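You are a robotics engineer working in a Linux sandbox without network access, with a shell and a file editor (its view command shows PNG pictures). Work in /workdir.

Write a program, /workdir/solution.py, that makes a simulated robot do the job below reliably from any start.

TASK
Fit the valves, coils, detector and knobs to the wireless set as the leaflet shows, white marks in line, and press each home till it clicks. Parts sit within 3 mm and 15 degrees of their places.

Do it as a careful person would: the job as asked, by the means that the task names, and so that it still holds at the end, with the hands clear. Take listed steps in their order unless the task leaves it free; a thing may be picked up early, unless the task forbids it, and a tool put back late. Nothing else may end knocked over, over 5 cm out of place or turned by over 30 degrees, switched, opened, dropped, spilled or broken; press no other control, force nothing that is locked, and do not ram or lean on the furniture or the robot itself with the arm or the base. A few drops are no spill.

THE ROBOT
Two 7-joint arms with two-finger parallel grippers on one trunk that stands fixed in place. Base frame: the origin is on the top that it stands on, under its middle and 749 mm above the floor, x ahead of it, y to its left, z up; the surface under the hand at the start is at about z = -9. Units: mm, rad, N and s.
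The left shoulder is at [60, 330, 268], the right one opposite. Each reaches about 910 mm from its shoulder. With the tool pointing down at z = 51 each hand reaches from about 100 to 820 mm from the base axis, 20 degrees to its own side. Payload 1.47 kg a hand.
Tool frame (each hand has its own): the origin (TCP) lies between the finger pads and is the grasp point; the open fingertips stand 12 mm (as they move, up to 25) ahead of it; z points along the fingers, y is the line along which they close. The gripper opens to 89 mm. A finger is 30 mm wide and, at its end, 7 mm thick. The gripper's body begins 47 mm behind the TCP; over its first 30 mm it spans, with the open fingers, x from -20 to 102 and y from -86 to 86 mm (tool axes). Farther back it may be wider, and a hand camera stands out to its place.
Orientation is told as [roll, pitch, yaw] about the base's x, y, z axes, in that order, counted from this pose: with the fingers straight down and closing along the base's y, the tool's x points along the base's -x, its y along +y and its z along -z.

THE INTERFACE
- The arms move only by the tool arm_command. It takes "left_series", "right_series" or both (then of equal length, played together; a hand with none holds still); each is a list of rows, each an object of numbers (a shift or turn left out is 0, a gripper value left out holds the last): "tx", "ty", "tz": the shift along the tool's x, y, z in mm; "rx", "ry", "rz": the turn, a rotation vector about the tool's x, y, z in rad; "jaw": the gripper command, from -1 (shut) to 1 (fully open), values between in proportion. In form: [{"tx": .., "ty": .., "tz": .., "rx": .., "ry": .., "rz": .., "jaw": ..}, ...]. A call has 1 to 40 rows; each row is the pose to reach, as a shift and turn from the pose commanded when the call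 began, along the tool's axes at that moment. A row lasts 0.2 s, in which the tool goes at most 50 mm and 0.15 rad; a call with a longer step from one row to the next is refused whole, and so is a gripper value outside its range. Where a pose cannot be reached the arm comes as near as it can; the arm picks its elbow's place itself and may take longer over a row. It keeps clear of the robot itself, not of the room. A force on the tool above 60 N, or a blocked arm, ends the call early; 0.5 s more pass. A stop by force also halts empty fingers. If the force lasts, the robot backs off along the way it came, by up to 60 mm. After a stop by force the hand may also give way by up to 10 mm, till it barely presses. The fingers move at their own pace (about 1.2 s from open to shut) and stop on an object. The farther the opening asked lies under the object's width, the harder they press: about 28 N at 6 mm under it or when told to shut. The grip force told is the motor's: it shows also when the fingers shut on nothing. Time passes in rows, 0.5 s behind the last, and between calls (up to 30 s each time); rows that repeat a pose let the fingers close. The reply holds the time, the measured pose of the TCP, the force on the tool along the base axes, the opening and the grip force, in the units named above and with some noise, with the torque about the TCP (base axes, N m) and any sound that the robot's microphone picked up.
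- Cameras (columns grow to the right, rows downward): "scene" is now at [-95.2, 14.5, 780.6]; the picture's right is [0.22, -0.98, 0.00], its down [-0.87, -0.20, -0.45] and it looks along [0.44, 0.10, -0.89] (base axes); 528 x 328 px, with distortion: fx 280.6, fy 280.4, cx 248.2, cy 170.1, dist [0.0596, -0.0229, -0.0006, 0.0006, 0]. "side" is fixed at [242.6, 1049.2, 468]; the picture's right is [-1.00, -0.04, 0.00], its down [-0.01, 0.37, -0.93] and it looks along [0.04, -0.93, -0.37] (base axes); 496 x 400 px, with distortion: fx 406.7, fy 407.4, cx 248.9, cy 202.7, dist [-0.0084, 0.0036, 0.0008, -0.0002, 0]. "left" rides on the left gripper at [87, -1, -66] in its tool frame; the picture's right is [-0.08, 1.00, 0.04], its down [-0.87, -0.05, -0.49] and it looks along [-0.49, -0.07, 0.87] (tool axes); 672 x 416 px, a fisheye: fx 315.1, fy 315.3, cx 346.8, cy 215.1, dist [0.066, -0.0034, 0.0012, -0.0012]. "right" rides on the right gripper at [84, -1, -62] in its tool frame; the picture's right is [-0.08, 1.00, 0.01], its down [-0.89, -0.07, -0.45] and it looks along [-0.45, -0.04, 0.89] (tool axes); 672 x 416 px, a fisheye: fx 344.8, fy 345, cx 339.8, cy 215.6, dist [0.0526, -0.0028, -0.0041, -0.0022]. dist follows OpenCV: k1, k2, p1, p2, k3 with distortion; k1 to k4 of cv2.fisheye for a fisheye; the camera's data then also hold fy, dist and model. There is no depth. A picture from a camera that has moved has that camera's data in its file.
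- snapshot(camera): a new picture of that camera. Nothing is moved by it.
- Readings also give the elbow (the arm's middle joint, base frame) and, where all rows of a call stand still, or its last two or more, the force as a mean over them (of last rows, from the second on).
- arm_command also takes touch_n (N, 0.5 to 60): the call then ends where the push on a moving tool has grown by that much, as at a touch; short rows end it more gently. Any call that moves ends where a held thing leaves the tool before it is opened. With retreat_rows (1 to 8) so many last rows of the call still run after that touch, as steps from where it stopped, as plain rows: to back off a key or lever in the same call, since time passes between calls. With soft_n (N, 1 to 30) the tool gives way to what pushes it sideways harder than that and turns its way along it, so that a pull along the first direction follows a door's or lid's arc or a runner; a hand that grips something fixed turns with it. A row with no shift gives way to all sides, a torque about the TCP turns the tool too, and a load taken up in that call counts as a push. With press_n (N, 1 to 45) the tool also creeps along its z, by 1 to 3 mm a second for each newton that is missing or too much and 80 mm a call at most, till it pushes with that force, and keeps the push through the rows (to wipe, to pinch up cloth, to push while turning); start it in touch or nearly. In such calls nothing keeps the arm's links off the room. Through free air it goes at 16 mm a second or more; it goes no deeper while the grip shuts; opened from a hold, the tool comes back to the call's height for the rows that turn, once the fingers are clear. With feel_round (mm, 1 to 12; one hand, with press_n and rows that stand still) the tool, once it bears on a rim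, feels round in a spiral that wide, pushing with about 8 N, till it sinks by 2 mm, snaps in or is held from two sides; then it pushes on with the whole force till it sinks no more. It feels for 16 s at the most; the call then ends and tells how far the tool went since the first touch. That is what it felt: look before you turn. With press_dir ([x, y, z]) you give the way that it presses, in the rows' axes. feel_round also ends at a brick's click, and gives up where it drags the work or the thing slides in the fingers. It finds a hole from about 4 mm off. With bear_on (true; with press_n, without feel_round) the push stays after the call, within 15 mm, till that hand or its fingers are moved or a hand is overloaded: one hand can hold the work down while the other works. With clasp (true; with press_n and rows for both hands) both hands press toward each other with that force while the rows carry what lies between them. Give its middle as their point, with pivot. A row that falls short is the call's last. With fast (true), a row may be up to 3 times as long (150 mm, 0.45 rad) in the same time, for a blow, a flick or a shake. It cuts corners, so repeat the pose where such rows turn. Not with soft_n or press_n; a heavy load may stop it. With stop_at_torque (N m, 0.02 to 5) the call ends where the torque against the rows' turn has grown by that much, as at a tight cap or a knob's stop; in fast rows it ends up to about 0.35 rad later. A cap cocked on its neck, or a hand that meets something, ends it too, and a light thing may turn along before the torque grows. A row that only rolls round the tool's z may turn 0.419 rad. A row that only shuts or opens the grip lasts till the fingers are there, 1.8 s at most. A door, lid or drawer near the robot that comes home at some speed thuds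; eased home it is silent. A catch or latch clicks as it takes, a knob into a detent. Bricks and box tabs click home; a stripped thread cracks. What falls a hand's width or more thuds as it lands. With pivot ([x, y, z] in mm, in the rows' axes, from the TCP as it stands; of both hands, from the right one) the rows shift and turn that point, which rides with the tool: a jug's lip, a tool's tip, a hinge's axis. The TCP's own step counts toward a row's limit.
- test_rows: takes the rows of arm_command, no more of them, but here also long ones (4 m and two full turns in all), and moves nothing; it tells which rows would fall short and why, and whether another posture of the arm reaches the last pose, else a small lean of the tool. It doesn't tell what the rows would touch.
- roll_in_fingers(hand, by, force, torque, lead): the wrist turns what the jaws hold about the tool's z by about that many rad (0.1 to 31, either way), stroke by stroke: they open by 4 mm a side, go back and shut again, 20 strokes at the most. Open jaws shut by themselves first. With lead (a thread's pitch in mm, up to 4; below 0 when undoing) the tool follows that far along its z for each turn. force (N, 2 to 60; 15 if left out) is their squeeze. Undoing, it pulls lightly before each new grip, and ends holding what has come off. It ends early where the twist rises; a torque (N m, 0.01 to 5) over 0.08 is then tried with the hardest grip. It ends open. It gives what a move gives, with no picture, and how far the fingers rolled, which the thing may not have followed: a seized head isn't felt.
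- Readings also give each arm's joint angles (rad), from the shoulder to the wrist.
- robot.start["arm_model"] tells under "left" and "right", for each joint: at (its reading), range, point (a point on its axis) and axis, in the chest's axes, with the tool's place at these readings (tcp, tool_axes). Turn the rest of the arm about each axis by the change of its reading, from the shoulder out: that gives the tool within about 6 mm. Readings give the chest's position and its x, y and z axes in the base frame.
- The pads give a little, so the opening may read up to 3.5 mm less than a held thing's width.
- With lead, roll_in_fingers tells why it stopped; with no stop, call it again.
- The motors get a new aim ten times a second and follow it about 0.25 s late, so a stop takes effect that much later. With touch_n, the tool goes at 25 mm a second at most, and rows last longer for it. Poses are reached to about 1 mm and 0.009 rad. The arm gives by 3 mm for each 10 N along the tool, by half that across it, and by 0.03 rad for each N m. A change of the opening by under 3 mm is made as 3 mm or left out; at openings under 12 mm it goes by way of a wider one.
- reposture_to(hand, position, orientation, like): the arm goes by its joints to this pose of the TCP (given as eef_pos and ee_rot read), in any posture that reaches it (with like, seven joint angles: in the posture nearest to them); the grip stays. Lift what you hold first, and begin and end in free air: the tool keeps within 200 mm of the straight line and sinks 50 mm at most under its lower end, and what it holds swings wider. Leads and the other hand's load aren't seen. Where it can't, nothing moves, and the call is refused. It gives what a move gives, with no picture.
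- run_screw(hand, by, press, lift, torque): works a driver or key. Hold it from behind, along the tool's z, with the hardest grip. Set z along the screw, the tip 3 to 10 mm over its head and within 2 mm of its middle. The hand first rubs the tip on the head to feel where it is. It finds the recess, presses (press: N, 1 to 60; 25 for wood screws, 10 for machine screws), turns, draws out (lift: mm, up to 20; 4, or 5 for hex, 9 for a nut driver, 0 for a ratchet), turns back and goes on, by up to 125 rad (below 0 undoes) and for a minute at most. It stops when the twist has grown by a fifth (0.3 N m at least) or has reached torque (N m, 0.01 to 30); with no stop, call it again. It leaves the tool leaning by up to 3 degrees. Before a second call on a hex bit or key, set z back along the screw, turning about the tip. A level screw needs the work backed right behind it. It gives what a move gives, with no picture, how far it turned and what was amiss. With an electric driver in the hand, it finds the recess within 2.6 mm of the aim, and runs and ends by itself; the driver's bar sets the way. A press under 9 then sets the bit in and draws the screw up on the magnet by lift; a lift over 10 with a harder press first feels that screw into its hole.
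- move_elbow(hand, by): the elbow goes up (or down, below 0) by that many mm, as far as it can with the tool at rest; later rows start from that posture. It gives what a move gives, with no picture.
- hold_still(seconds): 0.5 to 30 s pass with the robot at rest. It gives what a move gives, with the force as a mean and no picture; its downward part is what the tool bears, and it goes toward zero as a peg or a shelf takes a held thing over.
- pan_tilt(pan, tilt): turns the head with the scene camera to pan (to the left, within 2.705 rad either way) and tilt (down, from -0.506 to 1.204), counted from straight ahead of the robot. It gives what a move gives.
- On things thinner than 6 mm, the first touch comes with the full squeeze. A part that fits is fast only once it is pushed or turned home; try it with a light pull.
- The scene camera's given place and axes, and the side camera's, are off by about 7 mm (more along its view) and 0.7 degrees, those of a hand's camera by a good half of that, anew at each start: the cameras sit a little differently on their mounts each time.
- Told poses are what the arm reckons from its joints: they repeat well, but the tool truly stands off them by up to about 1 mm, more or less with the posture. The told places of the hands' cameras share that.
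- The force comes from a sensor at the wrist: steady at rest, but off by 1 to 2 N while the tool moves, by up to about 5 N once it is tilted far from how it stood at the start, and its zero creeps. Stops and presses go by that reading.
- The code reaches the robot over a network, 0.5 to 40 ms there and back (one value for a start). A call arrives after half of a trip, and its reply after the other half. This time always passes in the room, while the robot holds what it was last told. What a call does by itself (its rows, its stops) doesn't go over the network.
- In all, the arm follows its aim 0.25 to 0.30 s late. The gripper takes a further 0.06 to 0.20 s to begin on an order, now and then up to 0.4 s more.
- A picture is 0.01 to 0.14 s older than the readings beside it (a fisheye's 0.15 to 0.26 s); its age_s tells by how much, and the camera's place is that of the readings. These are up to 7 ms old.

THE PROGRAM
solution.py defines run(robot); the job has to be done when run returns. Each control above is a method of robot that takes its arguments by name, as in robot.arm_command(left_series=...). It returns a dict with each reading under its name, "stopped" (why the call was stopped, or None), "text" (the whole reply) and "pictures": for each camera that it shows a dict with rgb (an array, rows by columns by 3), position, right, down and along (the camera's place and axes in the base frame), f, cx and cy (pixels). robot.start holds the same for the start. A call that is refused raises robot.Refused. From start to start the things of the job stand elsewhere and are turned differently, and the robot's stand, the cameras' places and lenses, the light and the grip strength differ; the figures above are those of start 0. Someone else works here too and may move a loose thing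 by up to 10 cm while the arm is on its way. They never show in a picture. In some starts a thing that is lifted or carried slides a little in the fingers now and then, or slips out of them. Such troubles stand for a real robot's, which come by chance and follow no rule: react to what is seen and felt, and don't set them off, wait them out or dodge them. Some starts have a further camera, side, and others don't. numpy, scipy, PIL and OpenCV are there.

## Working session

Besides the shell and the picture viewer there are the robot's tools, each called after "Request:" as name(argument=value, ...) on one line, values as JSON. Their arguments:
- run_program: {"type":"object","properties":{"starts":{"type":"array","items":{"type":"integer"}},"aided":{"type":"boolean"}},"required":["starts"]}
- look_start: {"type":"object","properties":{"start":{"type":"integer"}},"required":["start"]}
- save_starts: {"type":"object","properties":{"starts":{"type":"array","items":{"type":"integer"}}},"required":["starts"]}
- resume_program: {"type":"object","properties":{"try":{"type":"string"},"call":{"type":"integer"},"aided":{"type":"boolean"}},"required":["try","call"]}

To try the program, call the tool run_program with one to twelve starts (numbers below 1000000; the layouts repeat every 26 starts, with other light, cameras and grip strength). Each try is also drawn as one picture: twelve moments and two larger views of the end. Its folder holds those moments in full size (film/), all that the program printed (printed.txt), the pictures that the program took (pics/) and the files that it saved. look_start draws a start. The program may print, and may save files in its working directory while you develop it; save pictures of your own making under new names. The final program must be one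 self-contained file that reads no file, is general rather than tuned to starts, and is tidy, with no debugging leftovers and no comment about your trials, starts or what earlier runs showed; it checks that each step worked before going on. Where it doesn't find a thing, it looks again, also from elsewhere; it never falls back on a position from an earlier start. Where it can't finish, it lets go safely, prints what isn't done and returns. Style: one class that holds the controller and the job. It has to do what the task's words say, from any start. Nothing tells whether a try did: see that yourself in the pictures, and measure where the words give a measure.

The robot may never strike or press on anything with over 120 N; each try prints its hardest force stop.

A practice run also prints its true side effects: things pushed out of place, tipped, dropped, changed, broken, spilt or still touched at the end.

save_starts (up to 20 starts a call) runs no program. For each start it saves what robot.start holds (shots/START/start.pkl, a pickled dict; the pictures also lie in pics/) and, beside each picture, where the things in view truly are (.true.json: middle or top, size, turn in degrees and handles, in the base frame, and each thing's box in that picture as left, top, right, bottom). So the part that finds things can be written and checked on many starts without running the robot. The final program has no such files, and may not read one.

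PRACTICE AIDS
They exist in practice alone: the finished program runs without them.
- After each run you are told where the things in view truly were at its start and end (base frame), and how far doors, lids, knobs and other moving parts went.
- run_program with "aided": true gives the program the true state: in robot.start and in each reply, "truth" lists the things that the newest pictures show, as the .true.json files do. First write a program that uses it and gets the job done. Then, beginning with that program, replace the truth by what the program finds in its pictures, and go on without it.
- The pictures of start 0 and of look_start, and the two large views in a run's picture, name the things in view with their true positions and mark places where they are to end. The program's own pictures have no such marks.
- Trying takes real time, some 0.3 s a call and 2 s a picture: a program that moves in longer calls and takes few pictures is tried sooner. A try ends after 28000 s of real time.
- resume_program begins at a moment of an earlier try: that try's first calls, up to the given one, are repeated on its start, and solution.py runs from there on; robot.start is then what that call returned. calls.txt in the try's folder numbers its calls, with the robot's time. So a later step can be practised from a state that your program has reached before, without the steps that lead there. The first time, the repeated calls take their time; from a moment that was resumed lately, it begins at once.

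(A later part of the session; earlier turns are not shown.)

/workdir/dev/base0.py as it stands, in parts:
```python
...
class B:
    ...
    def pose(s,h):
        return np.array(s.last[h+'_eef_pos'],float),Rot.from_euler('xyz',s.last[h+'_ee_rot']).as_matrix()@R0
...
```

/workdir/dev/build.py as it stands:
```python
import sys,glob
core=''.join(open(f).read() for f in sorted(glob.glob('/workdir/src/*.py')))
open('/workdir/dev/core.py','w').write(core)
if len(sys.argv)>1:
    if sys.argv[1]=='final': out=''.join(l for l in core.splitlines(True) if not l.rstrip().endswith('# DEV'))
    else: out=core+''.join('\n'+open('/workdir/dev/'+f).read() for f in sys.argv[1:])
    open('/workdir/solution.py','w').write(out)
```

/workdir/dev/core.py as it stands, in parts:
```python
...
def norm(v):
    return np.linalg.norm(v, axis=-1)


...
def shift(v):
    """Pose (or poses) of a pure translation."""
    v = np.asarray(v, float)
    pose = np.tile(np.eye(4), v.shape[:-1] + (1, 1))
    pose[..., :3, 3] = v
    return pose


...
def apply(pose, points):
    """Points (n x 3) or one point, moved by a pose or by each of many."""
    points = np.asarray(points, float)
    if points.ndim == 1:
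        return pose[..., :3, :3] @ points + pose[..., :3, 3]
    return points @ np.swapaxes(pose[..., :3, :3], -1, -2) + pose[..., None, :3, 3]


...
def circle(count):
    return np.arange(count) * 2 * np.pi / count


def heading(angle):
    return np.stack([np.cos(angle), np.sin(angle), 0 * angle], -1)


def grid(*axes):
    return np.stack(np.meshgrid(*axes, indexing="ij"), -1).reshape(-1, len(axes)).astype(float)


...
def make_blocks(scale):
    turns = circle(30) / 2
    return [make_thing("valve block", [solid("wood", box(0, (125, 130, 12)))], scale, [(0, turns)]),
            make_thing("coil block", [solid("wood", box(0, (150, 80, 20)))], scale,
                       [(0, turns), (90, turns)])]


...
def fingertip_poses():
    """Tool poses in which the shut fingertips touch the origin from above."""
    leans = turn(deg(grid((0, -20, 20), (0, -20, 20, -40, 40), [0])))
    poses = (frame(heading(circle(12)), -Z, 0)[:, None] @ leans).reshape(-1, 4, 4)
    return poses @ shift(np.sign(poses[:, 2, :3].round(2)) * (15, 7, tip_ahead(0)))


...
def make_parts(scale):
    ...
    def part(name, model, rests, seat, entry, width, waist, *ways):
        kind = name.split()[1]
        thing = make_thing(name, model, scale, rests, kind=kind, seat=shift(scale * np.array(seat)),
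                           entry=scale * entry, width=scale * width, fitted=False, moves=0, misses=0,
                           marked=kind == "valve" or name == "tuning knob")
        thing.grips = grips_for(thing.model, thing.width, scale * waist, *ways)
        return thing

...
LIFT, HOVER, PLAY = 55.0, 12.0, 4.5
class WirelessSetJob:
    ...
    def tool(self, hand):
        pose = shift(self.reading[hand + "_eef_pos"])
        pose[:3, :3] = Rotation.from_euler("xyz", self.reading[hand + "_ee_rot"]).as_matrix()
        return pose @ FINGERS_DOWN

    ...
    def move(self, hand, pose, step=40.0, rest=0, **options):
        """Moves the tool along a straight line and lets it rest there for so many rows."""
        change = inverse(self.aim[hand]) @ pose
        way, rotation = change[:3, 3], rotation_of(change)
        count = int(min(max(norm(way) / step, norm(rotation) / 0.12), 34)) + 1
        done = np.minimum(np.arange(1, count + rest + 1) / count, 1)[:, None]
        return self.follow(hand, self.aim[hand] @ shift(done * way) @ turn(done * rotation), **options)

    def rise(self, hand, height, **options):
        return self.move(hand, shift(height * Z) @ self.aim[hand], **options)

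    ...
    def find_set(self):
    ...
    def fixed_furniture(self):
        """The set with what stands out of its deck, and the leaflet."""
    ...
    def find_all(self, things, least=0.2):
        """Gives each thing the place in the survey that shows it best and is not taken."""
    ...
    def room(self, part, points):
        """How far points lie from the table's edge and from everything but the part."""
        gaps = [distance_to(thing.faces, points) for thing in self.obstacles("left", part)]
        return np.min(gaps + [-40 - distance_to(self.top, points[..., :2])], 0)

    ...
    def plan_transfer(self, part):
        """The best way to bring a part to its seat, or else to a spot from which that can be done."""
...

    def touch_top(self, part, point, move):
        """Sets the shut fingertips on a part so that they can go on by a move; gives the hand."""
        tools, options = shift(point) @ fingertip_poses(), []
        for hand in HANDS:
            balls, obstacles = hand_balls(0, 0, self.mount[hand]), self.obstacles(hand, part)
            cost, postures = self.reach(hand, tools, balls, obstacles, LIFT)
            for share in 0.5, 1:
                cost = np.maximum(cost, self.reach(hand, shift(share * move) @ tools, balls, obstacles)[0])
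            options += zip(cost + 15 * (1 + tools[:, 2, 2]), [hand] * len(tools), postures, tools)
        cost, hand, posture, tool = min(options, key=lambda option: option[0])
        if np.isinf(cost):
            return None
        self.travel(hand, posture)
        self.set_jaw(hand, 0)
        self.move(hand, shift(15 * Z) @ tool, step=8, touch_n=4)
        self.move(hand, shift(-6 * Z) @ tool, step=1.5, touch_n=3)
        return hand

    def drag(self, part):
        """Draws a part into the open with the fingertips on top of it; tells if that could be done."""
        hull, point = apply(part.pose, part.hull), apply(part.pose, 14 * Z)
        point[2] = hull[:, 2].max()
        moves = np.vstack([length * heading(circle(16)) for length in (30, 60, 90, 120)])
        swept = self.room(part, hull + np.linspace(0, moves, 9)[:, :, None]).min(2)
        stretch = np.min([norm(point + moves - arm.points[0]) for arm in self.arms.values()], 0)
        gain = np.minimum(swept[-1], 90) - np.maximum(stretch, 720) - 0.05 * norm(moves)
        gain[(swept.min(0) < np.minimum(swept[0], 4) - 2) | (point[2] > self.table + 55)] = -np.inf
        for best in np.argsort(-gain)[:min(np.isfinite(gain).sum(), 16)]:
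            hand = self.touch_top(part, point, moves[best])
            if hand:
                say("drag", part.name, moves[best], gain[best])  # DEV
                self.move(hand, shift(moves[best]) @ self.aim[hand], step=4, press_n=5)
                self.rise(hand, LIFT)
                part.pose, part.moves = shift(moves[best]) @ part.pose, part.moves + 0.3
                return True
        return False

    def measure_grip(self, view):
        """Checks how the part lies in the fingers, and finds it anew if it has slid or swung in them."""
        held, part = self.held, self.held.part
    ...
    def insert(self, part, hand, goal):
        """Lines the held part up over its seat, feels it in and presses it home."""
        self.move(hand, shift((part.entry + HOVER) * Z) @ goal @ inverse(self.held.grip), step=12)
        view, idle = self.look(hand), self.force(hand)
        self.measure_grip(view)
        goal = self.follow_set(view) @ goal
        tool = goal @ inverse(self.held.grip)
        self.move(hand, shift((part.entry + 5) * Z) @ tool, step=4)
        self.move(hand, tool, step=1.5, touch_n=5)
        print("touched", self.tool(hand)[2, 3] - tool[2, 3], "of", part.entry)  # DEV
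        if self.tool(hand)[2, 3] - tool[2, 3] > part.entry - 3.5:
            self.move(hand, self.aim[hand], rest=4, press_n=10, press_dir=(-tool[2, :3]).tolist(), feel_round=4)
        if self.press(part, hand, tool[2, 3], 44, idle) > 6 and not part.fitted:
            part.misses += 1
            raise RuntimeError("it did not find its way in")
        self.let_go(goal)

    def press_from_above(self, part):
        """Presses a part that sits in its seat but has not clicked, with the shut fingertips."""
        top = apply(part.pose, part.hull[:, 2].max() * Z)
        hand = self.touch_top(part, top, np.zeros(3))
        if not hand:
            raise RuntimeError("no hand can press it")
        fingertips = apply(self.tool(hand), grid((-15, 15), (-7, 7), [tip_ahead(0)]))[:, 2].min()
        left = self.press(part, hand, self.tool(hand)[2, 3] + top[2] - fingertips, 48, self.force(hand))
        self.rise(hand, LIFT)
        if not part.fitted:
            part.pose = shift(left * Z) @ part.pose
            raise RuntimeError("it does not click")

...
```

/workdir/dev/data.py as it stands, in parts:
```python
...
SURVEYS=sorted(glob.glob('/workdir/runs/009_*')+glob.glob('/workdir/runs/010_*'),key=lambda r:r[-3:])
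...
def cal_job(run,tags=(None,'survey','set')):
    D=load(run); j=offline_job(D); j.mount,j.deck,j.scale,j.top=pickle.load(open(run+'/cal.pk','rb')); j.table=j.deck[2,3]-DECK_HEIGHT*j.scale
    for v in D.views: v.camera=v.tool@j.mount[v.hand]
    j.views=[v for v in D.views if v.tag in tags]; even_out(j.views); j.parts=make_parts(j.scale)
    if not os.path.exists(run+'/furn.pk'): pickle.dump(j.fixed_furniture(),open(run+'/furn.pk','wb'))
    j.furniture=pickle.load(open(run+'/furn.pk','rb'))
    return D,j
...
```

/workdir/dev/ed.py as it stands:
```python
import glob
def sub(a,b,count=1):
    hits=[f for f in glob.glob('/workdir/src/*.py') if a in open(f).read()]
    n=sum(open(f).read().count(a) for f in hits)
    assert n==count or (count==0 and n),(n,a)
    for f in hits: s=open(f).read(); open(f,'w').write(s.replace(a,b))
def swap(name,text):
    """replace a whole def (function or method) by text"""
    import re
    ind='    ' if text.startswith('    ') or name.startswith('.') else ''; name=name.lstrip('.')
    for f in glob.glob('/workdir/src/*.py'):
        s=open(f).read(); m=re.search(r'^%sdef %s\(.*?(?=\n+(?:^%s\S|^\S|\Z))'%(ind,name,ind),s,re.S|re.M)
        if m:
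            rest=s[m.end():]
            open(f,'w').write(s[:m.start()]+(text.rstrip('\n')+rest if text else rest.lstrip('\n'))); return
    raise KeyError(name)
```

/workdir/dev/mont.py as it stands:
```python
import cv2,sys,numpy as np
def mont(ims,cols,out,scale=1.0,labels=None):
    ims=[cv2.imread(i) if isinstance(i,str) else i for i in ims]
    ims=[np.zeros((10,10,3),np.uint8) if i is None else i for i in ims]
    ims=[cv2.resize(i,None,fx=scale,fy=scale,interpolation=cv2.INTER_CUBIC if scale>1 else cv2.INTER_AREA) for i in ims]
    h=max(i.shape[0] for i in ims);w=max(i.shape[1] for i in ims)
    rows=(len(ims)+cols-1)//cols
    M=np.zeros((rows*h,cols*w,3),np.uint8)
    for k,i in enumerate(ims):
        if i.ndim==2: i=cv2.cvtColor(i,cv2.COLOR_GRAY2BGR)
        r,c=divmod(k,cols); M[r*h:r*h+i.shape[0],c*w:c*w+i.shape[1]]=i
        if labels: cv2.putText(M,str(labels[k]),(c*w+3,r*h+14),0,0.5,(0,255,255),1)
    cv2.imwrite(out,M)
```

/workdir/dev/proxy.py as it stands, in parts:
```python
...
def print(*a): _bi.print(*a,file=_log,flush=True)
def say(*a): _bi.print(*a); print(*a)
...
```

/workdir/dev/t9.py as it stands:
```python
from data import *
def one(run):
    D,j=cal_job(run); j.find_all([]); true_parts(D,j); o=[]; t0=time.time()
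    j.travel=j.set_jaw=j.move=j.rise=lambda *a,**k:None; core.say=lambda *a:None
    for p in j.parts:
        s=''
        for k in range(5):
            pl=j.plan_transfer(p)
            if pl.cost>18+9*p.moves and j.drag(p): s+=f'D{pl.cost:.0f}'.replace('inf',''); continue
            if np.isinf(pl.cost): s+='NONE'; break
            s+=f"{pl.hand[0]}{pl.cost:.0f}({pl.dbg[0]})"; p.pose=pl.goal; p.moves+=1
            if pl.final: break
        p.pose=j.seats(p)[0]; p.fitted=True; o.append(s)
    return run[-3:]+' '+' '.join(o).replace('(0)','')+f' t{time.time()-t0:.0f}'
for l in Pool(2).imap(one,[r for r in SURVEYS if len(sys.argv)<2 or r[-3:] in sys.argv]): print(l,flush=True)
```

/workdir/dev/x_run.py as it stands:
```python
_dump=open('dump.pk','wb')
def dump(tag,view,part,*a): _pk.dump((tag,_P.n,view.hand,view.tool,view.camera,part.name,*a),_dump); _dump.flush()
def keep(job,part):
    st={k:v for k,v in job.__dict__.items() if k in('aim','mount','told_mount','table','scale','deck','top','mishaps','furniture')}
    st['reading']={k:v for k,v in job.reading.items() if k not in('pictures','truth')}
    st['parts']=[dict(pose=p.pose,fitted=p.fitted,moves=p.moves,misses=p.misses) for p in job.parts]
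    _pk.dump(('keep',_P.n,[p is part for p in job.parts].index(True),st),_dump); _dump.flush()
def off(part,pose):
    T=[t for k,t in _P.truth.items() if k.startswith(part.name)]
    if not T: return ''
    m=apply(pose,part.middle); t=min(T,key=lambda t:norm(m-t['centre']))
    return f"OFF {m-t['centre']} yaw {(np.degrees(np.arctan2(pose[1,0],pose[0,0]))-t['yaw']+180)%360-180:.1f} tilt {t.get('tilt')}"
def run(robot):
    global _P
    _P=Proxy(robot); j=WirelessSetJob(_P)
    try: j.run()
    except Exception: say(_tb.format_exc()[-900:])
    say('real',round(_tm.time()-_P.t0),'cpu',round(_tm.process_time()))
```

```bash
cd /workdir/dev; cat > tmp.py <<'EOF'
from ed import *
sub("(0, -20, 20, -40, 40), [0])))","(0, -20, 20, -40, 40, -55, 55), [0])))")
swap('.drag','''    def drag(self, part):
        """Draws a part nearer or into the open with the fingertips on top of it; tells if it could."""
        hull, points = apply(part.pose, part.hull), apply(part.pose, np.outer((14, part.waist), Z))
        points[:, 2] = hull[:, 2].max()
        angle, length = grid(circle(16), (30, 60, 90, 120)).T
        moves = length[:, None] * heading(angle + np.arctan2(*part.pose[1::-1, 2]))
        swept = self.room(part, hull + np.linspace(0, moves, 9)[:, :, None]).min(2)
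        stretch = np.min([norm(points[1] + moves - arm.points[0]) for arm in self.arms.values()], 0)
        rolling = (part.kind == "valve") * abs(np.sin(angle))
        gain = np.minimum(swept[-1], 90) - np.maximum(stretch, 720) - (0.05 + rolling) * length
        gain[(swept.min(0) < np.minimum(swept[0], 4) - 2) | (points[0, 2] > self.table + 55)] = -np.inf
        for best in np.argsort(-gain)[:min(np.isfinite(gain).sum(), 16)]:
            hand = self.touch_top(part, points[:1 + (part.kind == "valve")], moves[best])
            if hand:
                say("drag", part.name, moves[best], gain[best], self.aim[hand][:3, 2])  # DEV
                self.move(hand, shift(moves[best]) @ self.aim[hand], step=4, **self.bearing_down(hand, 5))
                self.rise(hand, LIFT)
                part.pose, part.moves = shift(moves[best]) @ part.pose, part.moves + 0.3
                return True
        return False
''')
sub('''    def touch_top(self, part, point, move):
        """Sets the shut fingertips on a part so that they can go on by a move; gives the hand."""
        tools, options = shift(point) @ fingertip_poses(), []''','''    def touch_top(self, part, points, move):
        """Sets the shut fingertips on one of some points so that they can go on by a move; gives the hand."""
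        tools, options = (shift(points)[:, None] @ fingertip_poses()).reshape(-1, 4, 4), []''')
sub("self.touch_top(part, top, np.zeros(3))","self.touch_top(part, [top], np.zeros(3))")
sub("self.move(hand, shift(-6 * Z) @ tool, step=1.5, touch_n=3)","self.move(hand, shift(-8 * Z) @ tool, step=1.5, touch_n=3)")
sub('''    def rise(self, hand, height''','''    def bearing_down(self, hand, force):
        return dict(press_n=force, press_dir=(-self.aim[hand][2, :3]).tolist())

    def rise(self, hand, height''')
sub("press_n=10, press_dir=(-tool[2, :3]).tolist(), feel_round=4)","feel_round=4, **self.bearing_down(hand, 10))")
sub("entry=scale * entry, width=scale * width, fitted=False, moves=0, misses=0,\n","entry=scale * entry, width=scale * width, waist=scale * waist,\n                           fitted=False, moves=0, misses=0,\n")
sub("thing.width, scale * waist, *ways","thing.width, thing.waist, *ways")
EOF
python3 tmp.py; python3 build.py proxy.py x_run.py; sed -i 's/core.say=lambda \*a:None/core.say=print if len(sys.argv)>1 else lambda *a:None/' t9.py; OMP_NUM_THREADS=1 timeout 560 python3 t9.py 114 115
```

```text
114 l2(15) r0 r0 r6(90) r5(55) l7(90)l2(25) r17(115)r8(70)r0 l5(90)r0 Dl8(90)r0 Dr6(55)r0 t20
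115 r0 r1 l2(30) Dr8(90) r5(70) l8(55)l3(25) l3(40)r0 l4(70)r0 l4(70)r0 l4(90)l0 t16
```

Request:
run_program(starts=[130,131,132,133,134,135,136,137,138,139,140,141], aided=true)

```text
start 130: the program ran to its end; ended at 427 s after 286 calls; force stops 0; side effects: wireless knob c is still touched; picture: runs/013_start130/film.png
truly, at the start (base frame, mm): wireless set middle [314.0, 73.0, 33.0], turned -101.0 degrees; green valve middle [151.0, 80.0, 8.0], turned 48.0 degrees; red valve middle [86.0, -188.0, 8.0], turned 82.0 degrees; blue valve middle [145.0, -64.0, 8.0], turned -46.0 degrees; yellow valve middle [449.0, -46.0, 8.0], turned -55.0 degrees; orange coil middle [397.0, 390.0, 0.0], turned -49.0 degrees; purple coil middle [223.0, 427.0, 0.0], turned -3.0 degrees; crystal detector middle [611.0, 448.0, 0.0], turned 75.0 degrees; tuning knob middle [603.0, 256.0, 3.0], turned -5.0 degrees; small knob middle [149.0, 255.0, 3.0], turned 75.0 degrees; tuning knob middle [509.0, 388.0, 3.0], turned 139.0 degrees; leaflet middle [607.0, 16.0, 114.0], turned -102.0 degrees; coil block middle [387.0, 308.0, 1.0], turned -105.0 degrees; valve block middle [277.0, -207.0, -3.0], turned -104.0 degrees
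truly, at the end (base frame, mm): wireless set middle [313.0, 73.0, 33.0], turned -101.0 degrees; green valve middle [151.0, 80.0, 8.0], turned 48.0 degrees; red valve middle [86.0, -188.0, 8.0], turned 82.0 degrees; blue valve middle [145.0, -64.0, 8.0], turned -46.0 degrees; yellow valve middle [449.0, -46.0, 8.0], turned -55.0 degrees; orange coil middle [397.0, 390.0, 0.0], turned -49.0 degrees; purple coil middle [223.0, 427.0, 0.0], turned -3.0 degrees; crystal detector middle [611.0, 448.0, 0.0], turned 75.0 degrees; tuning knob middle [273.0, 66.0, 72.0], turned -105.0 degrees; small knob middle [131.0, -34.0, 343.0], turned 119.0 degrees; tuning knob middle [251.0, -49.0, 72.0], turned -108.0 degrees; valve block middle [277.0, -207.0, -3.0], turned -104.0 degrees
no way to its goal
TROUBLE yellow valve the right arm finds no way to its goal
TROUBLE green valve the right arm finds no way to its goal
TROUBLE green valve the right arm finds no way to its goal
TROUBLE green valve the right arm finds no way to its goal
TROUBLE green valve the right arm finds no way to its goal
TROUBLE green valve the right arm finds no way to its goal
TROUBLE green valve the right arm finds no way to its goal
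TROUBLE green valve the right arm finds no way to its goal
TROUBLE green valve the right arm finds no way to its goal
TROUBLE green valve the right arm finds no way to its goal
TROUBLE green valve the right arm finds no way to its goal
TROUBLE green valve the right arm finds no way to its goal
TROUBLE green valve the right arm finds no way to its goal
TROUBLE green valve the right arm finds no way to its goal
TROUBLE green valve the right arm finds no way to its goal
TROUBLE green valve the right arm finds no way to its goal
TROUBLE green valve the right arm finds no way to its goal
TROUBLE blue valve the right arm finds no way to its goal
TROUBLE blue valve the right arm finds no way to its goal
TROUBLE blue valve the right arm finds no way to its goal
TROUBLE blue valve the right arm finds no way to its goal
TROUBLE blue valve the right arm finds no way to its goal
TROUBLE blue valve the right arm finds no way to its goal
TROUBLE blue valve the right arm finds no way to its goal
TROUBLE blue valve the right arm finds no way to its goal
TROUBLE blue valve the right arm finds no way to its goal
TROUBLE blue valve the right arm finds no way to its goal
TROUBLE blue valve the right arm finds no way to its goal
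TROUBLE blue valve the right arm finds no way to its goal
TROUBLE blue valve the right arm finds no way to its goal
TROUBLE blue valve the right arm finds no way to its goal
TROUBLE blue valve the right arm finds no way to its goal
TROUBLE blue valve the right arm finds no way to its goal
Traceback (most recent call last):
  File "solution.py", line 1700, in run
    try: j.run()
         ~~~~~^^
  File "solution.py", line 1642, in run
    self.park(hand)
    ~~~~~~~~~^^^^^^
  File "solution.py", line 1060, in park
    self.travel(hand, np.r_[PARKED[:6], np.clip(now[6], -2.8, 2.8)])
    ~~~~~~~~~~~^^^^^^^^^^^^^^^^^^^^^^^^^^^^^^^^^^^^^^^^^^^^^^^^^^^^^
  File "solution.py", line 1055, in travel
    raise RuntimeError(f"the {hand} arm finds no way to its goal")
RuntimeError: the right arm finds no way to its goal

real 897 cpu 449

start 131: the program ran to its end; ended at 736 s after 478 calls; force stops 0; side effects: none; picture: runs/013_start131/film.png
truly, at the start (base frame, mm): wireless set middle [315.0, 96.0, 39.0], turned -80.0 degrees; green valve middle [550.0, -213.0, 14.0], turned 119.0 degrees; red valve middle [395.0, -320.0, 13.0], turned 145.0 degrees; blue valve middle [279.0, -243.0, 20.0], turned 152.0 degrees; yellow valve middle [212.0, -149.0, 13.0], turned -131.0 degrees; orange coil middle [398.0, 380.0, 5.0], turned -43.0 degrees; purple coil middle [476.0, 443.0, 5.0], turned -162.0 degrees; crystal detector middle [254.0, 486.0, 5.0], turned 84.0 degrees; tuning knob middle [59.0, 202.0, 8.0], turned -75.0 degrees; small knob middle [90.0, 475.0, 8.0], turned 89.0 degrees; tuning knob middle [323.0, 491.0, 8.0], turned -157.0 degrees; leaflet middle [575.0, 143.0, 127.0], turned -85.0 degrees; coil block middle [266.0, 354.0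, 6.0], turned -77.0 degrees; valve block middle [358.0, -190.0, 2.0], turned -81.0 degrees
truly, at the end (base frame, mm): wireless set middle [315.0, 96.0, 39.0], turned -80.0 degrees; green valve middle [550.0, -213.0, 13.0], turned 117.0 degrees; red valve middle [348.0, 160.0, 107.0], turned -80.0 degrees; blue valve middle [280.0, -245.0, 19.0], turned 164.0 degrees; yellow valve middle [81.0, -151.0, 39.0], turned 30.0 degrees; orange coil middle [336.0, 230.0, 108.0], turned -79.0 degrees; purple coil middle [255.0, 215.0, 102.0], turned -80.0 degrees; crystal detector middle [268.0, 146.0, 89.0], turned -79.0 degrees; tuning knob middle [279.0, 75.0, 78.0], turned -84.0 degrees; small knob middle [290.0, 17.0, 78.0], turned 10.0 degrees; tuning knob middle [300.0, -41.0, 78.0], turned -81.0 degrees
PRESS tuning knob True [-1.89  2.28 23.22] -1.4
slid tuning knob 0.6392984951583612 0.8792967578330069 [0.14 0.48 1.81]
PRESS tuning knob True [-2.06  3.05 29.82] -0.4
PRESS small knob True [-1.47  2.98 25.9 ] 0.3
slid crystal detector 0.4975729047544449 0.8218289125979416 [-0.61  0.33  4.02]
PRESS crystal detector True [-3.78  1.36 34.59] -0.1
PRESS purple coil True [-1.66  0.31 11.87] 1.4
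PRESS orange coil True [1.08 1.35 8.82] 0.2
PRESS red valve True [0.42 0.76 4.48] 0.8
TROUBLE yellow valve the left arm finds no way to its goal
TROUBLE yellow valve its white mark is not to be seen
TROUBLE yellow valve it is nowhere to be seen
  File "solution.py", line 1630, in fit_part
    self.take(part)
    ~~~~~~~~~^^^^^^
  File "solution.py", line 1438, in take
    self.locate(part)
    ~~~~~~~~~~~^^^^^^
  File "solution.py", line 1257, in locate
    self.survey(self.random.uniform(-50, 50, 3) * (1, 1, 0))
    ~~~~~~~~~~~^^^^^^^^^^^^^^^^^^^^^^^^^^^^^^^^^^^^^^^^^^^^^
  File "solution.py", line 1197, in survey
    even_out(self.views)
    ~~~~~~~~^^^^^^^^^^^^
  File "solution.py", line 397, in even_out
    plan = plan_view(views, (0, -700), (900, 700), 0, 15)
  File "solution.py", line 384, in plan_view
    tones=fused(layers, worth))
          ~~~~~^^^^^^^^^^^^^^^
  File "solution.py", line 390, in fused
    order = np.where(np.take_along_axis(worth, order, 0) > 0.3, order, order[0])
                                                                       ~~~~~^^^
IndexError: index 0 is out of bounds for axis 0 with size 0

real 776 cpu 123

start 132: the program ran to its end; ended at 1010 s after 713 calls; force stops 0; side effects: none; picture: runs/013_start132/film.png
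truly, at the start (base frame, mm): wireless set middle [296.0, 174.0, 37.0], turned -80.0 degrees; green valve middle [457.0, 137.0, 14.0], turned -75.0 degrees; red valve middle [112.0, -63.0, 14.0], turned 164.0 degrees; blue valve middle [184.0, -195.0, 14.0], turned 159.0 degrees; yellow valve middle [510.0, -146.0, 14.0], turned 19.0 degrees; orange coil middle [400.0, 385.0, 6.0], turned -158.0 degrees; purple coil middle [434.0, 560.0, 6.0], turned 111.0 degrees; crystal detector middle [207.0, 601.0, 6.0], turned -169.0 degrees; tuning knob middle [94.0, 494.0, 9.0], turned -108.0 degrees; small knob middle [151.0, 194.0, 9.0], turned -4.0 degrees; tuning knob middle [281.0, 514.0, 9.0], turned 51.0 degrees; coil block middle [278.0, 413.0, 7.0], turned -83.0 degrees; leaflet middle [581.0, 243.0, 137.0], turned -78.0 degrees; valve block middle [358.0, -139.0, 3.0], turned -65.0 degrees
truly, at the end (base frame, mm): wireless set middle [296.0, 174.0, 37.0], turned -80.0 degrees; green valve middle [348.0, 117.0, 102.0], turned -81.0 degrees; red valve middle [328.0, 234.0, 102.0], turned -80.0 degrees; blue valve middle [359.0, 59.0, 101.0], turned -79.0 degrees; yellow valve middle [338.0, 175.0, 101.0], turned -80.0 degrees; orange coil middle [316.0, 299.0, 102.0], turned -79.0 degrees; purple coil middle [241.0, 285.0, 96.0], turned -79.0 degrees; crystal detector middle [253.0, 220.0, 85.0], turned -80.0 degrees; tuning knob middle [263.0, 154.0, 74.0], turned -71.0 degrees; small knob middle [272.0, 100.0, 74.0], turned 16.0 degrees; tuning knob middle [282.0, 45.0, 74.0], turned -89.0 degrees
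PRESS tuning knob True [-3.21  1.06 36.28] -3.4
PRESS tuning knob True [-1.47  2.57 28.83] -3.0
PRESS small knob True [-1.47 -1.62 28.34] -2.3
PRESS crystal detector True [-1.37  1.42 34.16] -1.7
PRESS purple coil True [-1.75  0.89 20.43] 0.4
PRESS orange coil True [-2.27 -0.19 20.36] 0.5
TROUBLE red valve the left arm finds no way to its goal
PRESS red valve True [ 0.14 -0.05  7.18] 0.7
PRESS yellow valve True [0.13 0.68 4.66] -0.0
PRESS green valve True [-0.97 -1.25  6.98] 0.6
PRESS blue valve True [ 0.22 -0.64  6.19] -0.0
real 1010 cpu 83

start 133: the program ran to its end; ended at 1307 s after 844 calls; force stops 0; side effects: none; picture: runs/013_start133/film.png
truly, at the start (base frame, mm): wireless set middle [296.0, -15.0, 39.0], turned -80.0 degrees; green valve middle [542.0, -219.0, 16.0], turned -87.0 degrees; red valve middle [233.0, -335.0, 16.0], turned 145.0 degrees; blue valve middle [428.0, -441.0, 16.0], turned -126.0 degrees; yellow valve middle [497.0, -288.0, 16.0], turned 93.0 degrees; orange coil middle [421.0, 207.0, 8.0], turned 161.0 degrees; purple coil middle [423.0, 415.0, 8.0], turned -87.0 degrees; crystal detector middle [426.0, 59.0, 8.0], turned 78.0 degrees; tuning knob middle [62.0, 84.0, 11.0], turned 99.0 degrees; small knob middle [341.0, 334.0, 11.0], turned -127.0 degrees; tuning knob middle [226.0, 351.0, 11.0], turned 177.0 degrees; valve block middle [359.0, -309.0, 6.0], turned -76.0 degrees; leaflet middle [617.0, 54.0, 127.0], turned -77.0 degrees; coil block middle [294.0, 235.0, 38.0], turned 98.0 degrees
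truly, at the end (base frame, mm): wireless set middle [296.0, -15.0, 39.0], turned -80.0 degrees; green valve middle [347.0, -72.0, 104.0], turned -79.0 degrees; red valve middle [328.0, 44.0, 103.0], turned -79.0 degrees; blue valve middle [358.0, -130.0, 104.0], turned -80.0 degrees; yellow valve middle [338.0, -13.0, 104.0], turned -80.0 degrees; orange coil middle [317.0, 109.0, 104.0], turned 99.0 degrees; purple coil middle [273.0, 104.0, 80.0], turned -80.0 degrees; crystal detector middle [253.0, 32.0, 86.0], turned -80.0 degrees; tuning knob middle [281.0, -143.0, 76.0], turned -82.0 degrees; small knob middle [272.0, -88.0, 76.0], turned 155.0 degrees; tuning knob middle [263.0, -34.0, 76.0], turned -71.0 degrees
PRESS tuning knob True [-1.21 -3.47 12.97] -0.1
PRESS tuning knob True [-0.4   1.48 16.39] -0.8
PRESS small knob True [-1.97  2.17  8.95] 0.4
PRESS crystal detector True [-2.41 -2.76 33.91] -3.5
slid purple coil 0.5604395604395604 0.7914790784296204 [0.93 0.09 1.11]
PRESS purple coil False [ 0.45  1.69 14.6 ] -5.1
PRESS purple coil False [0. 0. 0.] -8.3
TROUBLE purple coil it does not click
TROUBLE purple coil it is nowhere to be seen
TROUBLE purple coil it is nowhere to be seen
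PRESS orange coil False [ 4.82 -0.52 10.27] -4.4
PRESS orange coil False [0. 0. 0.] -8.1
TROUBLE orange coil it does not click
slid orange coil 0.5592884077826714 0.8669639235815639 [0.29 1.35 1.31]
PRESS orange coil True [-0.18  3.65 10.63] -4.1
PRESS red valve True [ 0.26 -0.91  4.44] -0.2
PRESS yellow valve True [-0.19  0.92  5.35] 1.3
PRESS green valve True [0.66 0.64 3.21] 1.5
PRESS blue valve True [0.16 0.42 4.07] 1.3
real 1265 cpu 100

start 134: the program did not end by itself; ended at 165 s after 124 calls; force stops 0; side effects: none; picture: runs/013_start134/film.png
truly, at the start (base frame, mm): 
truly, at the end (base frame, mm):

start 135: the program ran to its end; ended at 1070 s after 730 calls; force stops 0; side effects: none; picture: runs/013_start135/film.png
truly, at the start (base frame, mm): wireless set middle [247.0, 51.0, 42.0], turned 78.0 degrees; green valve middle [453.0, -124.0, 15.0], turned 72.0 degrees; red valve middle [149.0, -250.0, 15.0], turned 116.0 degrees; blue valve middle [438.0, -380.0, 15.0], turned 129.0 degrees; yellow valve middle [461.0, -251.0, 15.0], turned -95.0 degrees; orange coil middle [385.0, 442.0, 7.0], turned 51.0 degrees; purple coil middle [660.0, 396.0, 7.0], turned 162.0 degrees; crystal detector middle [454.0, -7.0, 7.0], turned -171.0 degrees; tuning knob middle [467.0, 159.0, 10.0], turned -98.0 degrees; small knob middle [192.0, 294.0, 10.0], turned -4.0 degrees; tuning knob middle [562.0, 346.0, 10.0], turned 91.0 degrees; coil block middle [406.0, 300.0, 8.0], turned -101.0 degrees; valve block middle [312.0, -250.0, 4.0], turned -103.0 degrees; leaflet middle [651.0, -52.0, 135.0], turned -96.0 degrees
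truly, at the end (base frame, mm): wireless set middle [247.0, 51.0, 42.0], turned 78.0 degrees; green valve middle [216.0, 132.0, 114.0], turned 79.0 degrees; red valve middle [189.0, 2.0, 114.0], turned 79.0 degrees; blue valve middle [229.0, 198.0, 114.0], turned 78.0 degrees; yellow valve middle [203.0, 67.0, 114.0], turned 78.0 degrees; orange coil middle [173.0, -71.0, 115.0], turned -101.0 degrees; purple coil middle [258.0, -88.0, 109.0], turned -102.0 degrees; crystal detector middle [273.0, -16.0, 95.0], turned -102.0 degrees; tuning knob middle [316.0, 180.0, 83.0], turned 77.0 degrees; small knob middle [303.0, 119.0, 83.0], turned -14.0 degrees; tuning knob middle [290.0, 58.0, 83.0], turned 73.0 degrees
PRESS tuning knob True [-1.76  3.35 11.35] 0.1
PRESS tuning knob True [-0.81 -2.6  11.26] 0.1
PRESS small knob True [-3.58  1.81  7.93] 0.8
PRESS crystal detector True [-0.93 -1.5   6.45] 1.2
PRESS purple coil True [0.43 0.49 7.08] -1.5
PRESS orange coil True [-0.08  0.07  7.55] 0.1
slid red valve 0.6386225741974976 0.8846641032791416 [-2.53  0.16  2.96]
PRESS red valve True [-0.25  0.93 13.12] 0.4
PRESS yellow valve True [ 0.01 -1.08 11.04] 0.3
PRESS green valve True [-0.14 -0.14 15.79] 0.1
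PRESS blue valve False [-0.88 -3.39 16.9 ] 6.0
TROUBLE blue valve it did not find its way in
PRESS blue valve False [-1.02 -3.23 17.47] 6.2
TROUBLE blue valve it did not find its way in
PRESS blue valve True [ 0.27  1.12 12.22] 0.2
real 1072 cpu 84

start 136: the program did not end by itself; ended at 119 s after 83 calls; force stops 0; side effects: none; picture: runs/013_start136/film.png
truly, at the start (base frame, mm): wireless set middle [231.0, -103.0, 34.0], turned 94.0 degrees; green valve middle [444.0, -11.0, 8.0], turned 78.0 degrees; red valve middle [468.0, -271.0, 8.0], turned -61.0 degrees; blue valve middle [478.0, -375.0, 8.0], turned 157.0 degrees; yellow valve middle [444.0, -149.0, 8.0], turned 96.0 degrees; orange coil middle [256.0, 367.0, -1.0], turned -148.0 degrees; purple coil middle [128.0, 235.0, 0.0], turned -65.0 degrees; crystal detector middle [229.0, 180.0, 0.0], turned -123.0 degrees; tuning knob middle [553.0, 312.0, 3.0], turned 122.0 degrees; small knob middle [192.0, 134.0, 3.0], turned 157.0 degrees; tuning knob middle [375.0, 281.0, 3.0], turned 51.0 degrees; coil block middle [346.0, 161.0, 1.0], turned -91.0 degrees; leaflet middle [644.0, 6.0, 116.0], turned -95.0 degrees; valve block middle [357.0, -388.0, -3.0], turned -86.0 degrees
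truly, at the end (base frame, mm): wireless set middle [231.0, -103.0, 34.0], turned 94.0 degrees; green valve middle [444.0, -11.0, 8.0], turned 78.0 degrees; red valve middle [468.0, -271.0, 8.0], turned -61.0 degrees; blue valve middle [478.0, -375.0, 8.0], turned 157.0 degrees; yellow valve middle [444.0, -149.0, 8.0], turned 96.0 degrees; orange coil middle [256.0, 367.0, -1.0], turned -148.0 degrees; purple coil middle [128.0, 235.0, 0.0], turned -65.0 degrees; crystal detector middle [229.0, 180.0, 0.0], turned -123.0 degrees; tuning knob middle [553.0, 312.0, 3.0], turned 122.0 degrees; small knob middle [192.0, 134.0, 3.0], turned 157.0 degrees; tuning knob middle [375.0, 281.0, 3.0], turned 51.0 degrees; coil block middle [346.0, 161.0, 1.0], turned -91.0 degrees; leaflet middle [644.0, 6.0, 116.0], turned -95.0 degrees; valve block middle [357.0, -388.0, -3.0], turned -86.0 degrees

start 137: the program ran to its end; ended at 1149 s after 751 calls; force stops 0; side effects: none; picture: runs/013_start137/film.png
truly, at the start (base frame, mm): wireless set middle [365.0, 90.0, 33.0], turned -98.0 degrees; green valve middle [411.0, -197.0, 10.0], turned 122.0 degrees; red valve middle [101.0, -114.0, 10.0], turned -70.0 degrees; blue valve middle [161.0, -7.0, 10.0], turned -37.0 degrees; yellow valve middle [235.0, -294.0, 10.0], turned -67.0 degrees; orange coil middle [294.0, 478.0, 2.0], turned 62.0 degrees; purple coil middle [651.0, 455.0, 2.0], turned 167.0 degrees; crystal detector middle [164.0, 172.0, 2.0], turned -47.0 degrees; tuning knob middle [519.0, 423.0, 5.0], turned 3.0 degrees; small knob middle [591.0, 280.0, 5.0], turned -52.0 degrees; tuning knob middle [418.0, 472.0, 5.0], turned 29.0 degrees; leaflet middle [659.0, -18.0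, 130.0], turned -109.0 degrees; coil block middle [434.0, 336.0, 3.0], turned -103.0 degrees; valve block middle [294.0, -190.0, 0.0], turned -104.0 degrees
truly, at the end (base frame, mm): wireless set middle [362.0, 89.0, 33.0], turned -98.0 degrees; green valve middle [393.0, 19.0, 96.0], turned -98.0 degrees; red valve middle [411.0, 135.0, 96.0], turned -99.0 degrees; blue valve middle [385.0, -38.0, 96.0], turned -98.0 degrees; yellow valve middle [401.0, 77.0, 96.0], turned -97.0 degrees; orange coil middle [420.0, 199.0, 97.0], turned -98.0 degrees; purple coil middle [346.0, 210.0, 91.0], turned -98.0 degrees; crystal detector middle [336.0, 146.0, 79.0], turned 81.0 degrees; tuning knob middle [325.0, 81.0, 69.0], turned -95.0 degrees; small knob middle [317.0, 27.0, 69.0], turned -147.0 degrees; tuning knob middle [309.0, -27.0, 69.0], turned -93.0 degrees
PRESS tuning knob True [-2.28  3.19 34.65] -3.9
TROUBLE tuning knob the fingers missed it
PRESS tuning knob True [-1.73  2.23 33.19] -3.1
PRESS small knob True [-1.59  2.64 24.36] -0.3
PRESS crystal detector True [-0.11 -2.35 16.08] -0.8
PRESS purple coil True [-0.86  0.62 17.45] 1.2
PRESS orange coil True [-1.59  0.38 18.86] 1.3
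TROUBLE red valve the right arm finds no way to its goal
PRESS red valve True [-0.78  0.08 14.7 ] 0.1
PRESS yellow valve True [ 0.32  0.1  11.74] 0.1
PRESS green valve True [ 0.3   1.02 13.93] 0.6
TROUBLE blue valve the left arm finds no way to its goal
PRESS blue valve True [-0.81  0.14 15.65] 0.2
real 1111 cpu 91

start 138: the program did not end by itself; ended at 113 s after 86 calls; force stops 0; side effects: none; picture: runs/013_start138/film.png
truly, at the start (base frame, mm): 
truly, at the end (base frame, mm):

start 139: the program ran to its end; ended at 1119 s after 768 calls; force stops 1, the hardest at 60 N; side effects: none; picture: runs/013_start139/film.png
truly, at the start (base frame, mm): wireless set middle [311.0, 131.0, 38.0], turned -92.0 degrees; green valve middle [346.0, -305.0, 15.0], turned -180.0 degrees; red valve middle [432.0, -92.0, 15.0], turned -176.0 degrees; blue valve middle [146.0, -94.0, 15.0], turned 72.0 degrees; yellow valve middle [149.0, 16.0, 15.0], turned 147.0 degrees; orange coil middle [334.0, 519.0, 8.0], turned -109.0 degrees; purple coil middle [570.0, 452.0, 8.0], turned 86.0 degrees; crystal detector middle [194.0, 361.0, 8.0], turned 84.0 degrees; tuning knob middle [166.0, 488.0, 11.0], turned 147.0 degrees; small knob middle [428.0, 214.0, 11.0], turned -6.0 degrees; tuning knob middle [519.0, 375.0, 11.0], turned 72.0 degrees; leaflet middle [608.0, 18.0, 136.0], turned -98.0 degrees; valve block middle [321.0, -156.0, 5.0], turned -92.0 degrees
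truly, at the end (base frame, mm): wireless set middle [311.0, 131.0, 38.0], turned -92.0 degrees; green valve middle [350.0, 66.0, 101.0], turned -91.0 degrees; red valve middle [353.0, 182.0, 101.0], turned -93.0 degrees; blue valve middle [348.0, 8.0, 101.0], turned -91.0 degrees; yellow valve middle [351.0, 124.0, 101.0], turned -87.0 degrees; orange coil middle [355.0, 246.0, 102.0], turned -91.0 degrees; purple coil middle [281.0, 248.0, 96.0], turned -92.0 degrees; crystal detector middle [279.0, 184.0, 84.0], turned -91.0 degrees; tuning knob middle [272.0, 10.0, 74.0], turned -91.0 degrees; small knob middle [274.0, 64.0, 74.0], turned -10.0 degrees; tuning knob middle [275.0, 119.0, 74.0], turned -92.0 degrees
PRESS tuning knob True [-2.82  2.55 37.24] -4.7
PRESS tuning knob True [-1.35  4.37 30.78] -4.8
PRESS small knob False [ 0.09 -0.12 19.46] -5.4
PRESS small knob True [-2.71  3.24 24.3 ] -0.1
drag crystal detector [-35.71 114.56   0.  ] -673.1888639984566 [-0.34 -0.   -0.94]
TROUBLE crystal detector the fingers missed it
TROUBLE crystal detector the fingers missed it
PRESS crystal detector True [-0.83  2.95  7.24] 0.8
PRESS purple coil True [-2.88 -0.57 19.82] -3.5
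PRESS orange coil True [-2.55  1.02 20.56] -0.1
slid red valve 0.0 0.6236460525957906 [10.02 -0.01  8.21]
PRESS red valve True [0.11 0.82 9.85] -0.1
PRESS yellow valve True [0.16 0.3  9.75] -0.5
PRESS green valve True [0.63 0.96 6.23] -0.0
TROUBLE blue valve the fingers missed it
TROUBLE blue valve the left arm finds no way to its goal
PRESS blue valve True [ 0.52 -0.36  7.9 ] -0.1
real 1105 cpu 91

start 140: the program did not end by itself; ended at 111 s after 79 calls; force stops 0; side effects: none; picture: runs/013_start140/film.png
truly, at the start (base frame, mm): wireless set middle [518.0, -201.0, 37.0], turned -134.0 degrees; green valve middle [882.0, 95.0, 11.0], turned 96.0 degrees; red valve middle [771.0, -184.0, 11.0], turned 109.0 degrees; blue valve middle [913.0, -238.0, 11.0], turned -147.0 degrees; yellow valve middle [697.0, 77.0, 11.0], turned -166.0 degrees; orange coil middle [546.0, 104.0, 3.0], turned 85.0 degrees; purple coil middle [236.0, -163.0, 3.0], turned 35.0 degrees; crystal detector middle [213.0, -52.0, 3.0], turned 170.0 degrees; tuning knob middle [132.0, -227.0, 6.0], turned 58.0 degrees; small knob middle [165.0, 163.0, 6.0], turned 7.0 degrees; tuning knob middle [154.0, 73.0, 6.0], turned -21.0 degrees; coil block middle [309.0, 4.0, 4.0], turned -4.0 degrees; leaflet middle [668.0, 259.0, 128.0], turned -2.0 degrees
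truly, at the end (base frame, mm): wireless set middle [518.0, -201.0, 37.0], turned -134.0 degrees; green valve middle [882.0, 95.0, 11.0], turned 96.0 degrees; red valve middle [771.0, -184.0, 11.0], turned 109.0 degrees; blue valve middle [913.0, -238.0, 11.0], turned -147.0 degrees; yellow valve middle [697.0, 77.0, 11.0], turned -166.0 degrees; orange coil middle [546.0, 104.0, 3.0], turned 85.0 degrees; purple coil middle [236.0, -163.0, 3.0], turned 35.0 degrees; crystal detector middle [213.0, -52.0, 3.0], turned 170.0 degrees; tuning knob middle [132.0, -227.0, 6.0], turned 58.0 degrees; small knob middle [165.0, 163.0, 6.0], turned 7.0 degrees; tuning knob middle [154.0, 73.0, 6.0], turned -21.0 degrees; coil block middle [309.0, 4.0, 4.0], turned -4.0 degrees; valve block middle [847.0, -61.0, 0.0], turned -4.0 degrees

start 141: the program did not end by itself; ended at 111 s after 85 calls; force stops 0; side effects: none; picture: runs/013_start141/film.png
truly, at the start (base frame, mm): wireless set middle [528.0, 36.0, 37.0], turned -107.0 degrees; green valve middle [373.0, -183.0, 14.0], turned 45.0 degrees; red valve middle [241.0, 105.0, 14.0], turned 63.0 degrees; blue valve middle [129.0, -143.0, 14.0], turned -7.0 degrees; yellow valve middle [242.0, -185.0, 14.0], turned 135.0 degrees; orange coil middle [555.0, -247.0, 7.0], turned 179.0 degrees; purple coil middle [671.0, -74.0, 7.0], turned -93.0 degrees; crystal detector middle [900.0, -369.0, 7.0], turned -44.0 degrees; tuning knob middle [749.0, -338.0, 10.0], turned -23.0 degrees; small knob middle [814.0, 69.0, 10.0], turned 99.0 degrees; tuning knob middle [764.0, -443.0, 10.0], turned 43.0 degrees; leaflet middle [407.0, -412.0, 134.0], turned 173.0 degrees; valve block middle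 [213.0, -45.0, 4.0], turned 123.0 degrees
truly, at the end (base frame, mm): wireless set middle [528.0, 36.0, 37.0], turned -107.0 degrees; green valve middle [373.0, -183.0, 14.0], turned 45.0 degrees; red valve middle [241.0, 105.0, 14.0], turned 63.0 degrees; blue valve middle [129.0, -143.0, 14.0], turned -7.0 degrees; yellow valve middle [242.0, -185.0, 14.0], turned 135.0 degrees; orange coil middle [555.0, -247.0, 7.0], turned 179.0 degrees; purple coil middle [671.0, -74.0, 7.0], turned -93.0 degrees; crystal detector middle [900.0, -369.0, 7.0], turned -44.0 degrees; tuning knob middle [749.0, -338.0, 10.0], turned -23.0 degrees; small knob middle [814.0, 69.0, 10.0], turned 99.0 degrees; tuning knob middle [764.0, -443.0, 10.0], turned 43.0 degrees; coil block middle [730.0, -197.0, 8.0], turned 164.0 degrees; valve block middle [213.0, -45.0, 4.0], turned 123.0 degrees
```

```bash
cd /workdir/runs; for s in 134 136 138 140 141; do echo == $s; ls 013_start$s; tail -n 3 013_start$s/log.txt | cut -c1-200; cat 013_start$s/printed.txt | tail -3; tail -n 2 013_start$s/calls.txt | cut -c1-200; done; free -m; cat /sys/fs/cgroup/memory.max /sys/fs/cgroup/memory.events 2>/dev/null; df -h /workdir /tmp; du -sh /workdir/runs
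```

```text
== 134
calls.pk
calls.txt
dump.pk
film
film.png
log.txt
pics
printed.txt
solution.py
  #122 travel/<genexpr>/swing l t164.2 p[345.4, 227.0, 222.5] F[0.2, 0.1, 0.2] w88.8 g0.1  
  #123 take_stock/look_at/look l t165.2 p[345.4, 227.1, 222.4] F[0.1, 0.1, 0.1] w88.8 g0.1 {'seconds': 0.5} 
  #124 take_stock/look_at/look snap left
117 165.2 s hold_still
118 165.2 s snapshot
== 136
calls.pk
calls.txt
dump.pk
film
film.png
log.txt
pics
printed.txt
solution.py
  #81 travel/<genexpr>/swing l t118.2 p[263.6, -23.8, 200.6] F[-0.3, 0.0, -0.2] w88.8 g0.0  
  #82 take_stock/look_at/look l t119.3 p[263.7, -24.0, 200.3] F[-0.2, -0.1, 0.0] w88.8 g0.1 {'seconds': 0.5} 
  #83 take_stock/look_at/look snap left
82 119.3 s hold_still
83 119.3 s snapshot
== 138
calls.pk
calls.txt
dump.pk
film
film.png
log.txt
pics
printed.txt
solution.py
  #84 travel/<genexpr>/swing l t112.3 p[317.1, 216.6, 234.5] F[1.3, -0.8, 0.2] w88.8 g0.0  
  #85 take_stock/look_at/look l t113.3 p[317.2, 216.2, 234.5] F[1.2, -0.9, -0.1] w88.8 g0.1 {'seconds': 0.5} 
  #86 take_stock/look_at/look snap left
85 113.3 s hold_still
86 113.3 s snapshot
== 140
calls.pk
calls.txt
dump.pk
film
film.png
log.txt
pics
printed.txt
solution.py
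  #77 travel/<genexpr>/swing l t109.5 p[509.6, -164.4, 228.6] F[-0.1, 0.1, -0.2] w88.8 g0.0  
  #78 take_stock/look_at/look l t110.5 p[509.6, -164.3, 228.7] F[-0.1, 0.0, -0.3] w88.8 g0.1 {'seconds': 0.5} 
  #79 take_stock/look_at/look snap left
78 110.5 s hold_still
79 110.6 s snapshot
== 141
calls.pk
calls.txt
dump.pk
film
film.png
log.txt
pics
printed.txt
solution.py
  #83 travel/<genexpr>/swing l t109.5 p[567.6, 45.8, 219.6] F[0.0, -0.4, 0.2] w88.7 g0.0  
  #84 take_stock/look_at/look l t110.5 p[567.9, 45.9, 220.0] F[0.2, -0.5, 0.2] w88.7 g0.0 {'seconds': 0.5} 
  #85 take_stock/look_at/look snap left
84 110.5 s hold_still
85 110.5 s snapshot
               total        used        free      shared  buff/cache   available
Mem:            3983         362        3423          13         422        3620
Swap:              0           0           0
Filesystem      Size  Used Avail Use% Mounted on
/dev/vda        252G  3.7G   78G   5% /
/dev/vda        252G  3.7G   78G   5% /
2.2G	/workdir/runs
```

```bash
cd /workdir/dev; dmesg 2>/dev/null | grep -i -E "oom|killed" | tail -6; cat > tmem.py <<'EOF'
from data import *
import resource,tracemalloc
def m(t): print(t,resource.getrusage(0).ru_maxrss//1024,[x>>20 for x in tracemalloc.get_traced_memory()]); tracemalloc.reset_peak()
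tracemalloc.start(); m('import')
D,j=cal_job(SURVEYS[0]); m('load')
j.find_set(); m('set')
j.fixed_furniture(); m('furn')
j.find_all(make_blocks(j.scale)+j.parts); m('find')
j.plan_transfer(j.parts[6]); m('plan')
j.plan_transfer(j.parts[0]); m('plan')
j.plan_transfer(j.parts[2]); m('plan')
EOF
OMP_NUM_THREADS=1 python3 tmem.py
```

```text
import 78 [0, 0]
load 1268 [118, 1170]
set 1268 [118, 183]
furn 1268 [118, 178]
find 1268 [197, 344]
plan 1268 [197, 226]
plan 1268 [197, 210]
plan 1268 [197, 214]
```

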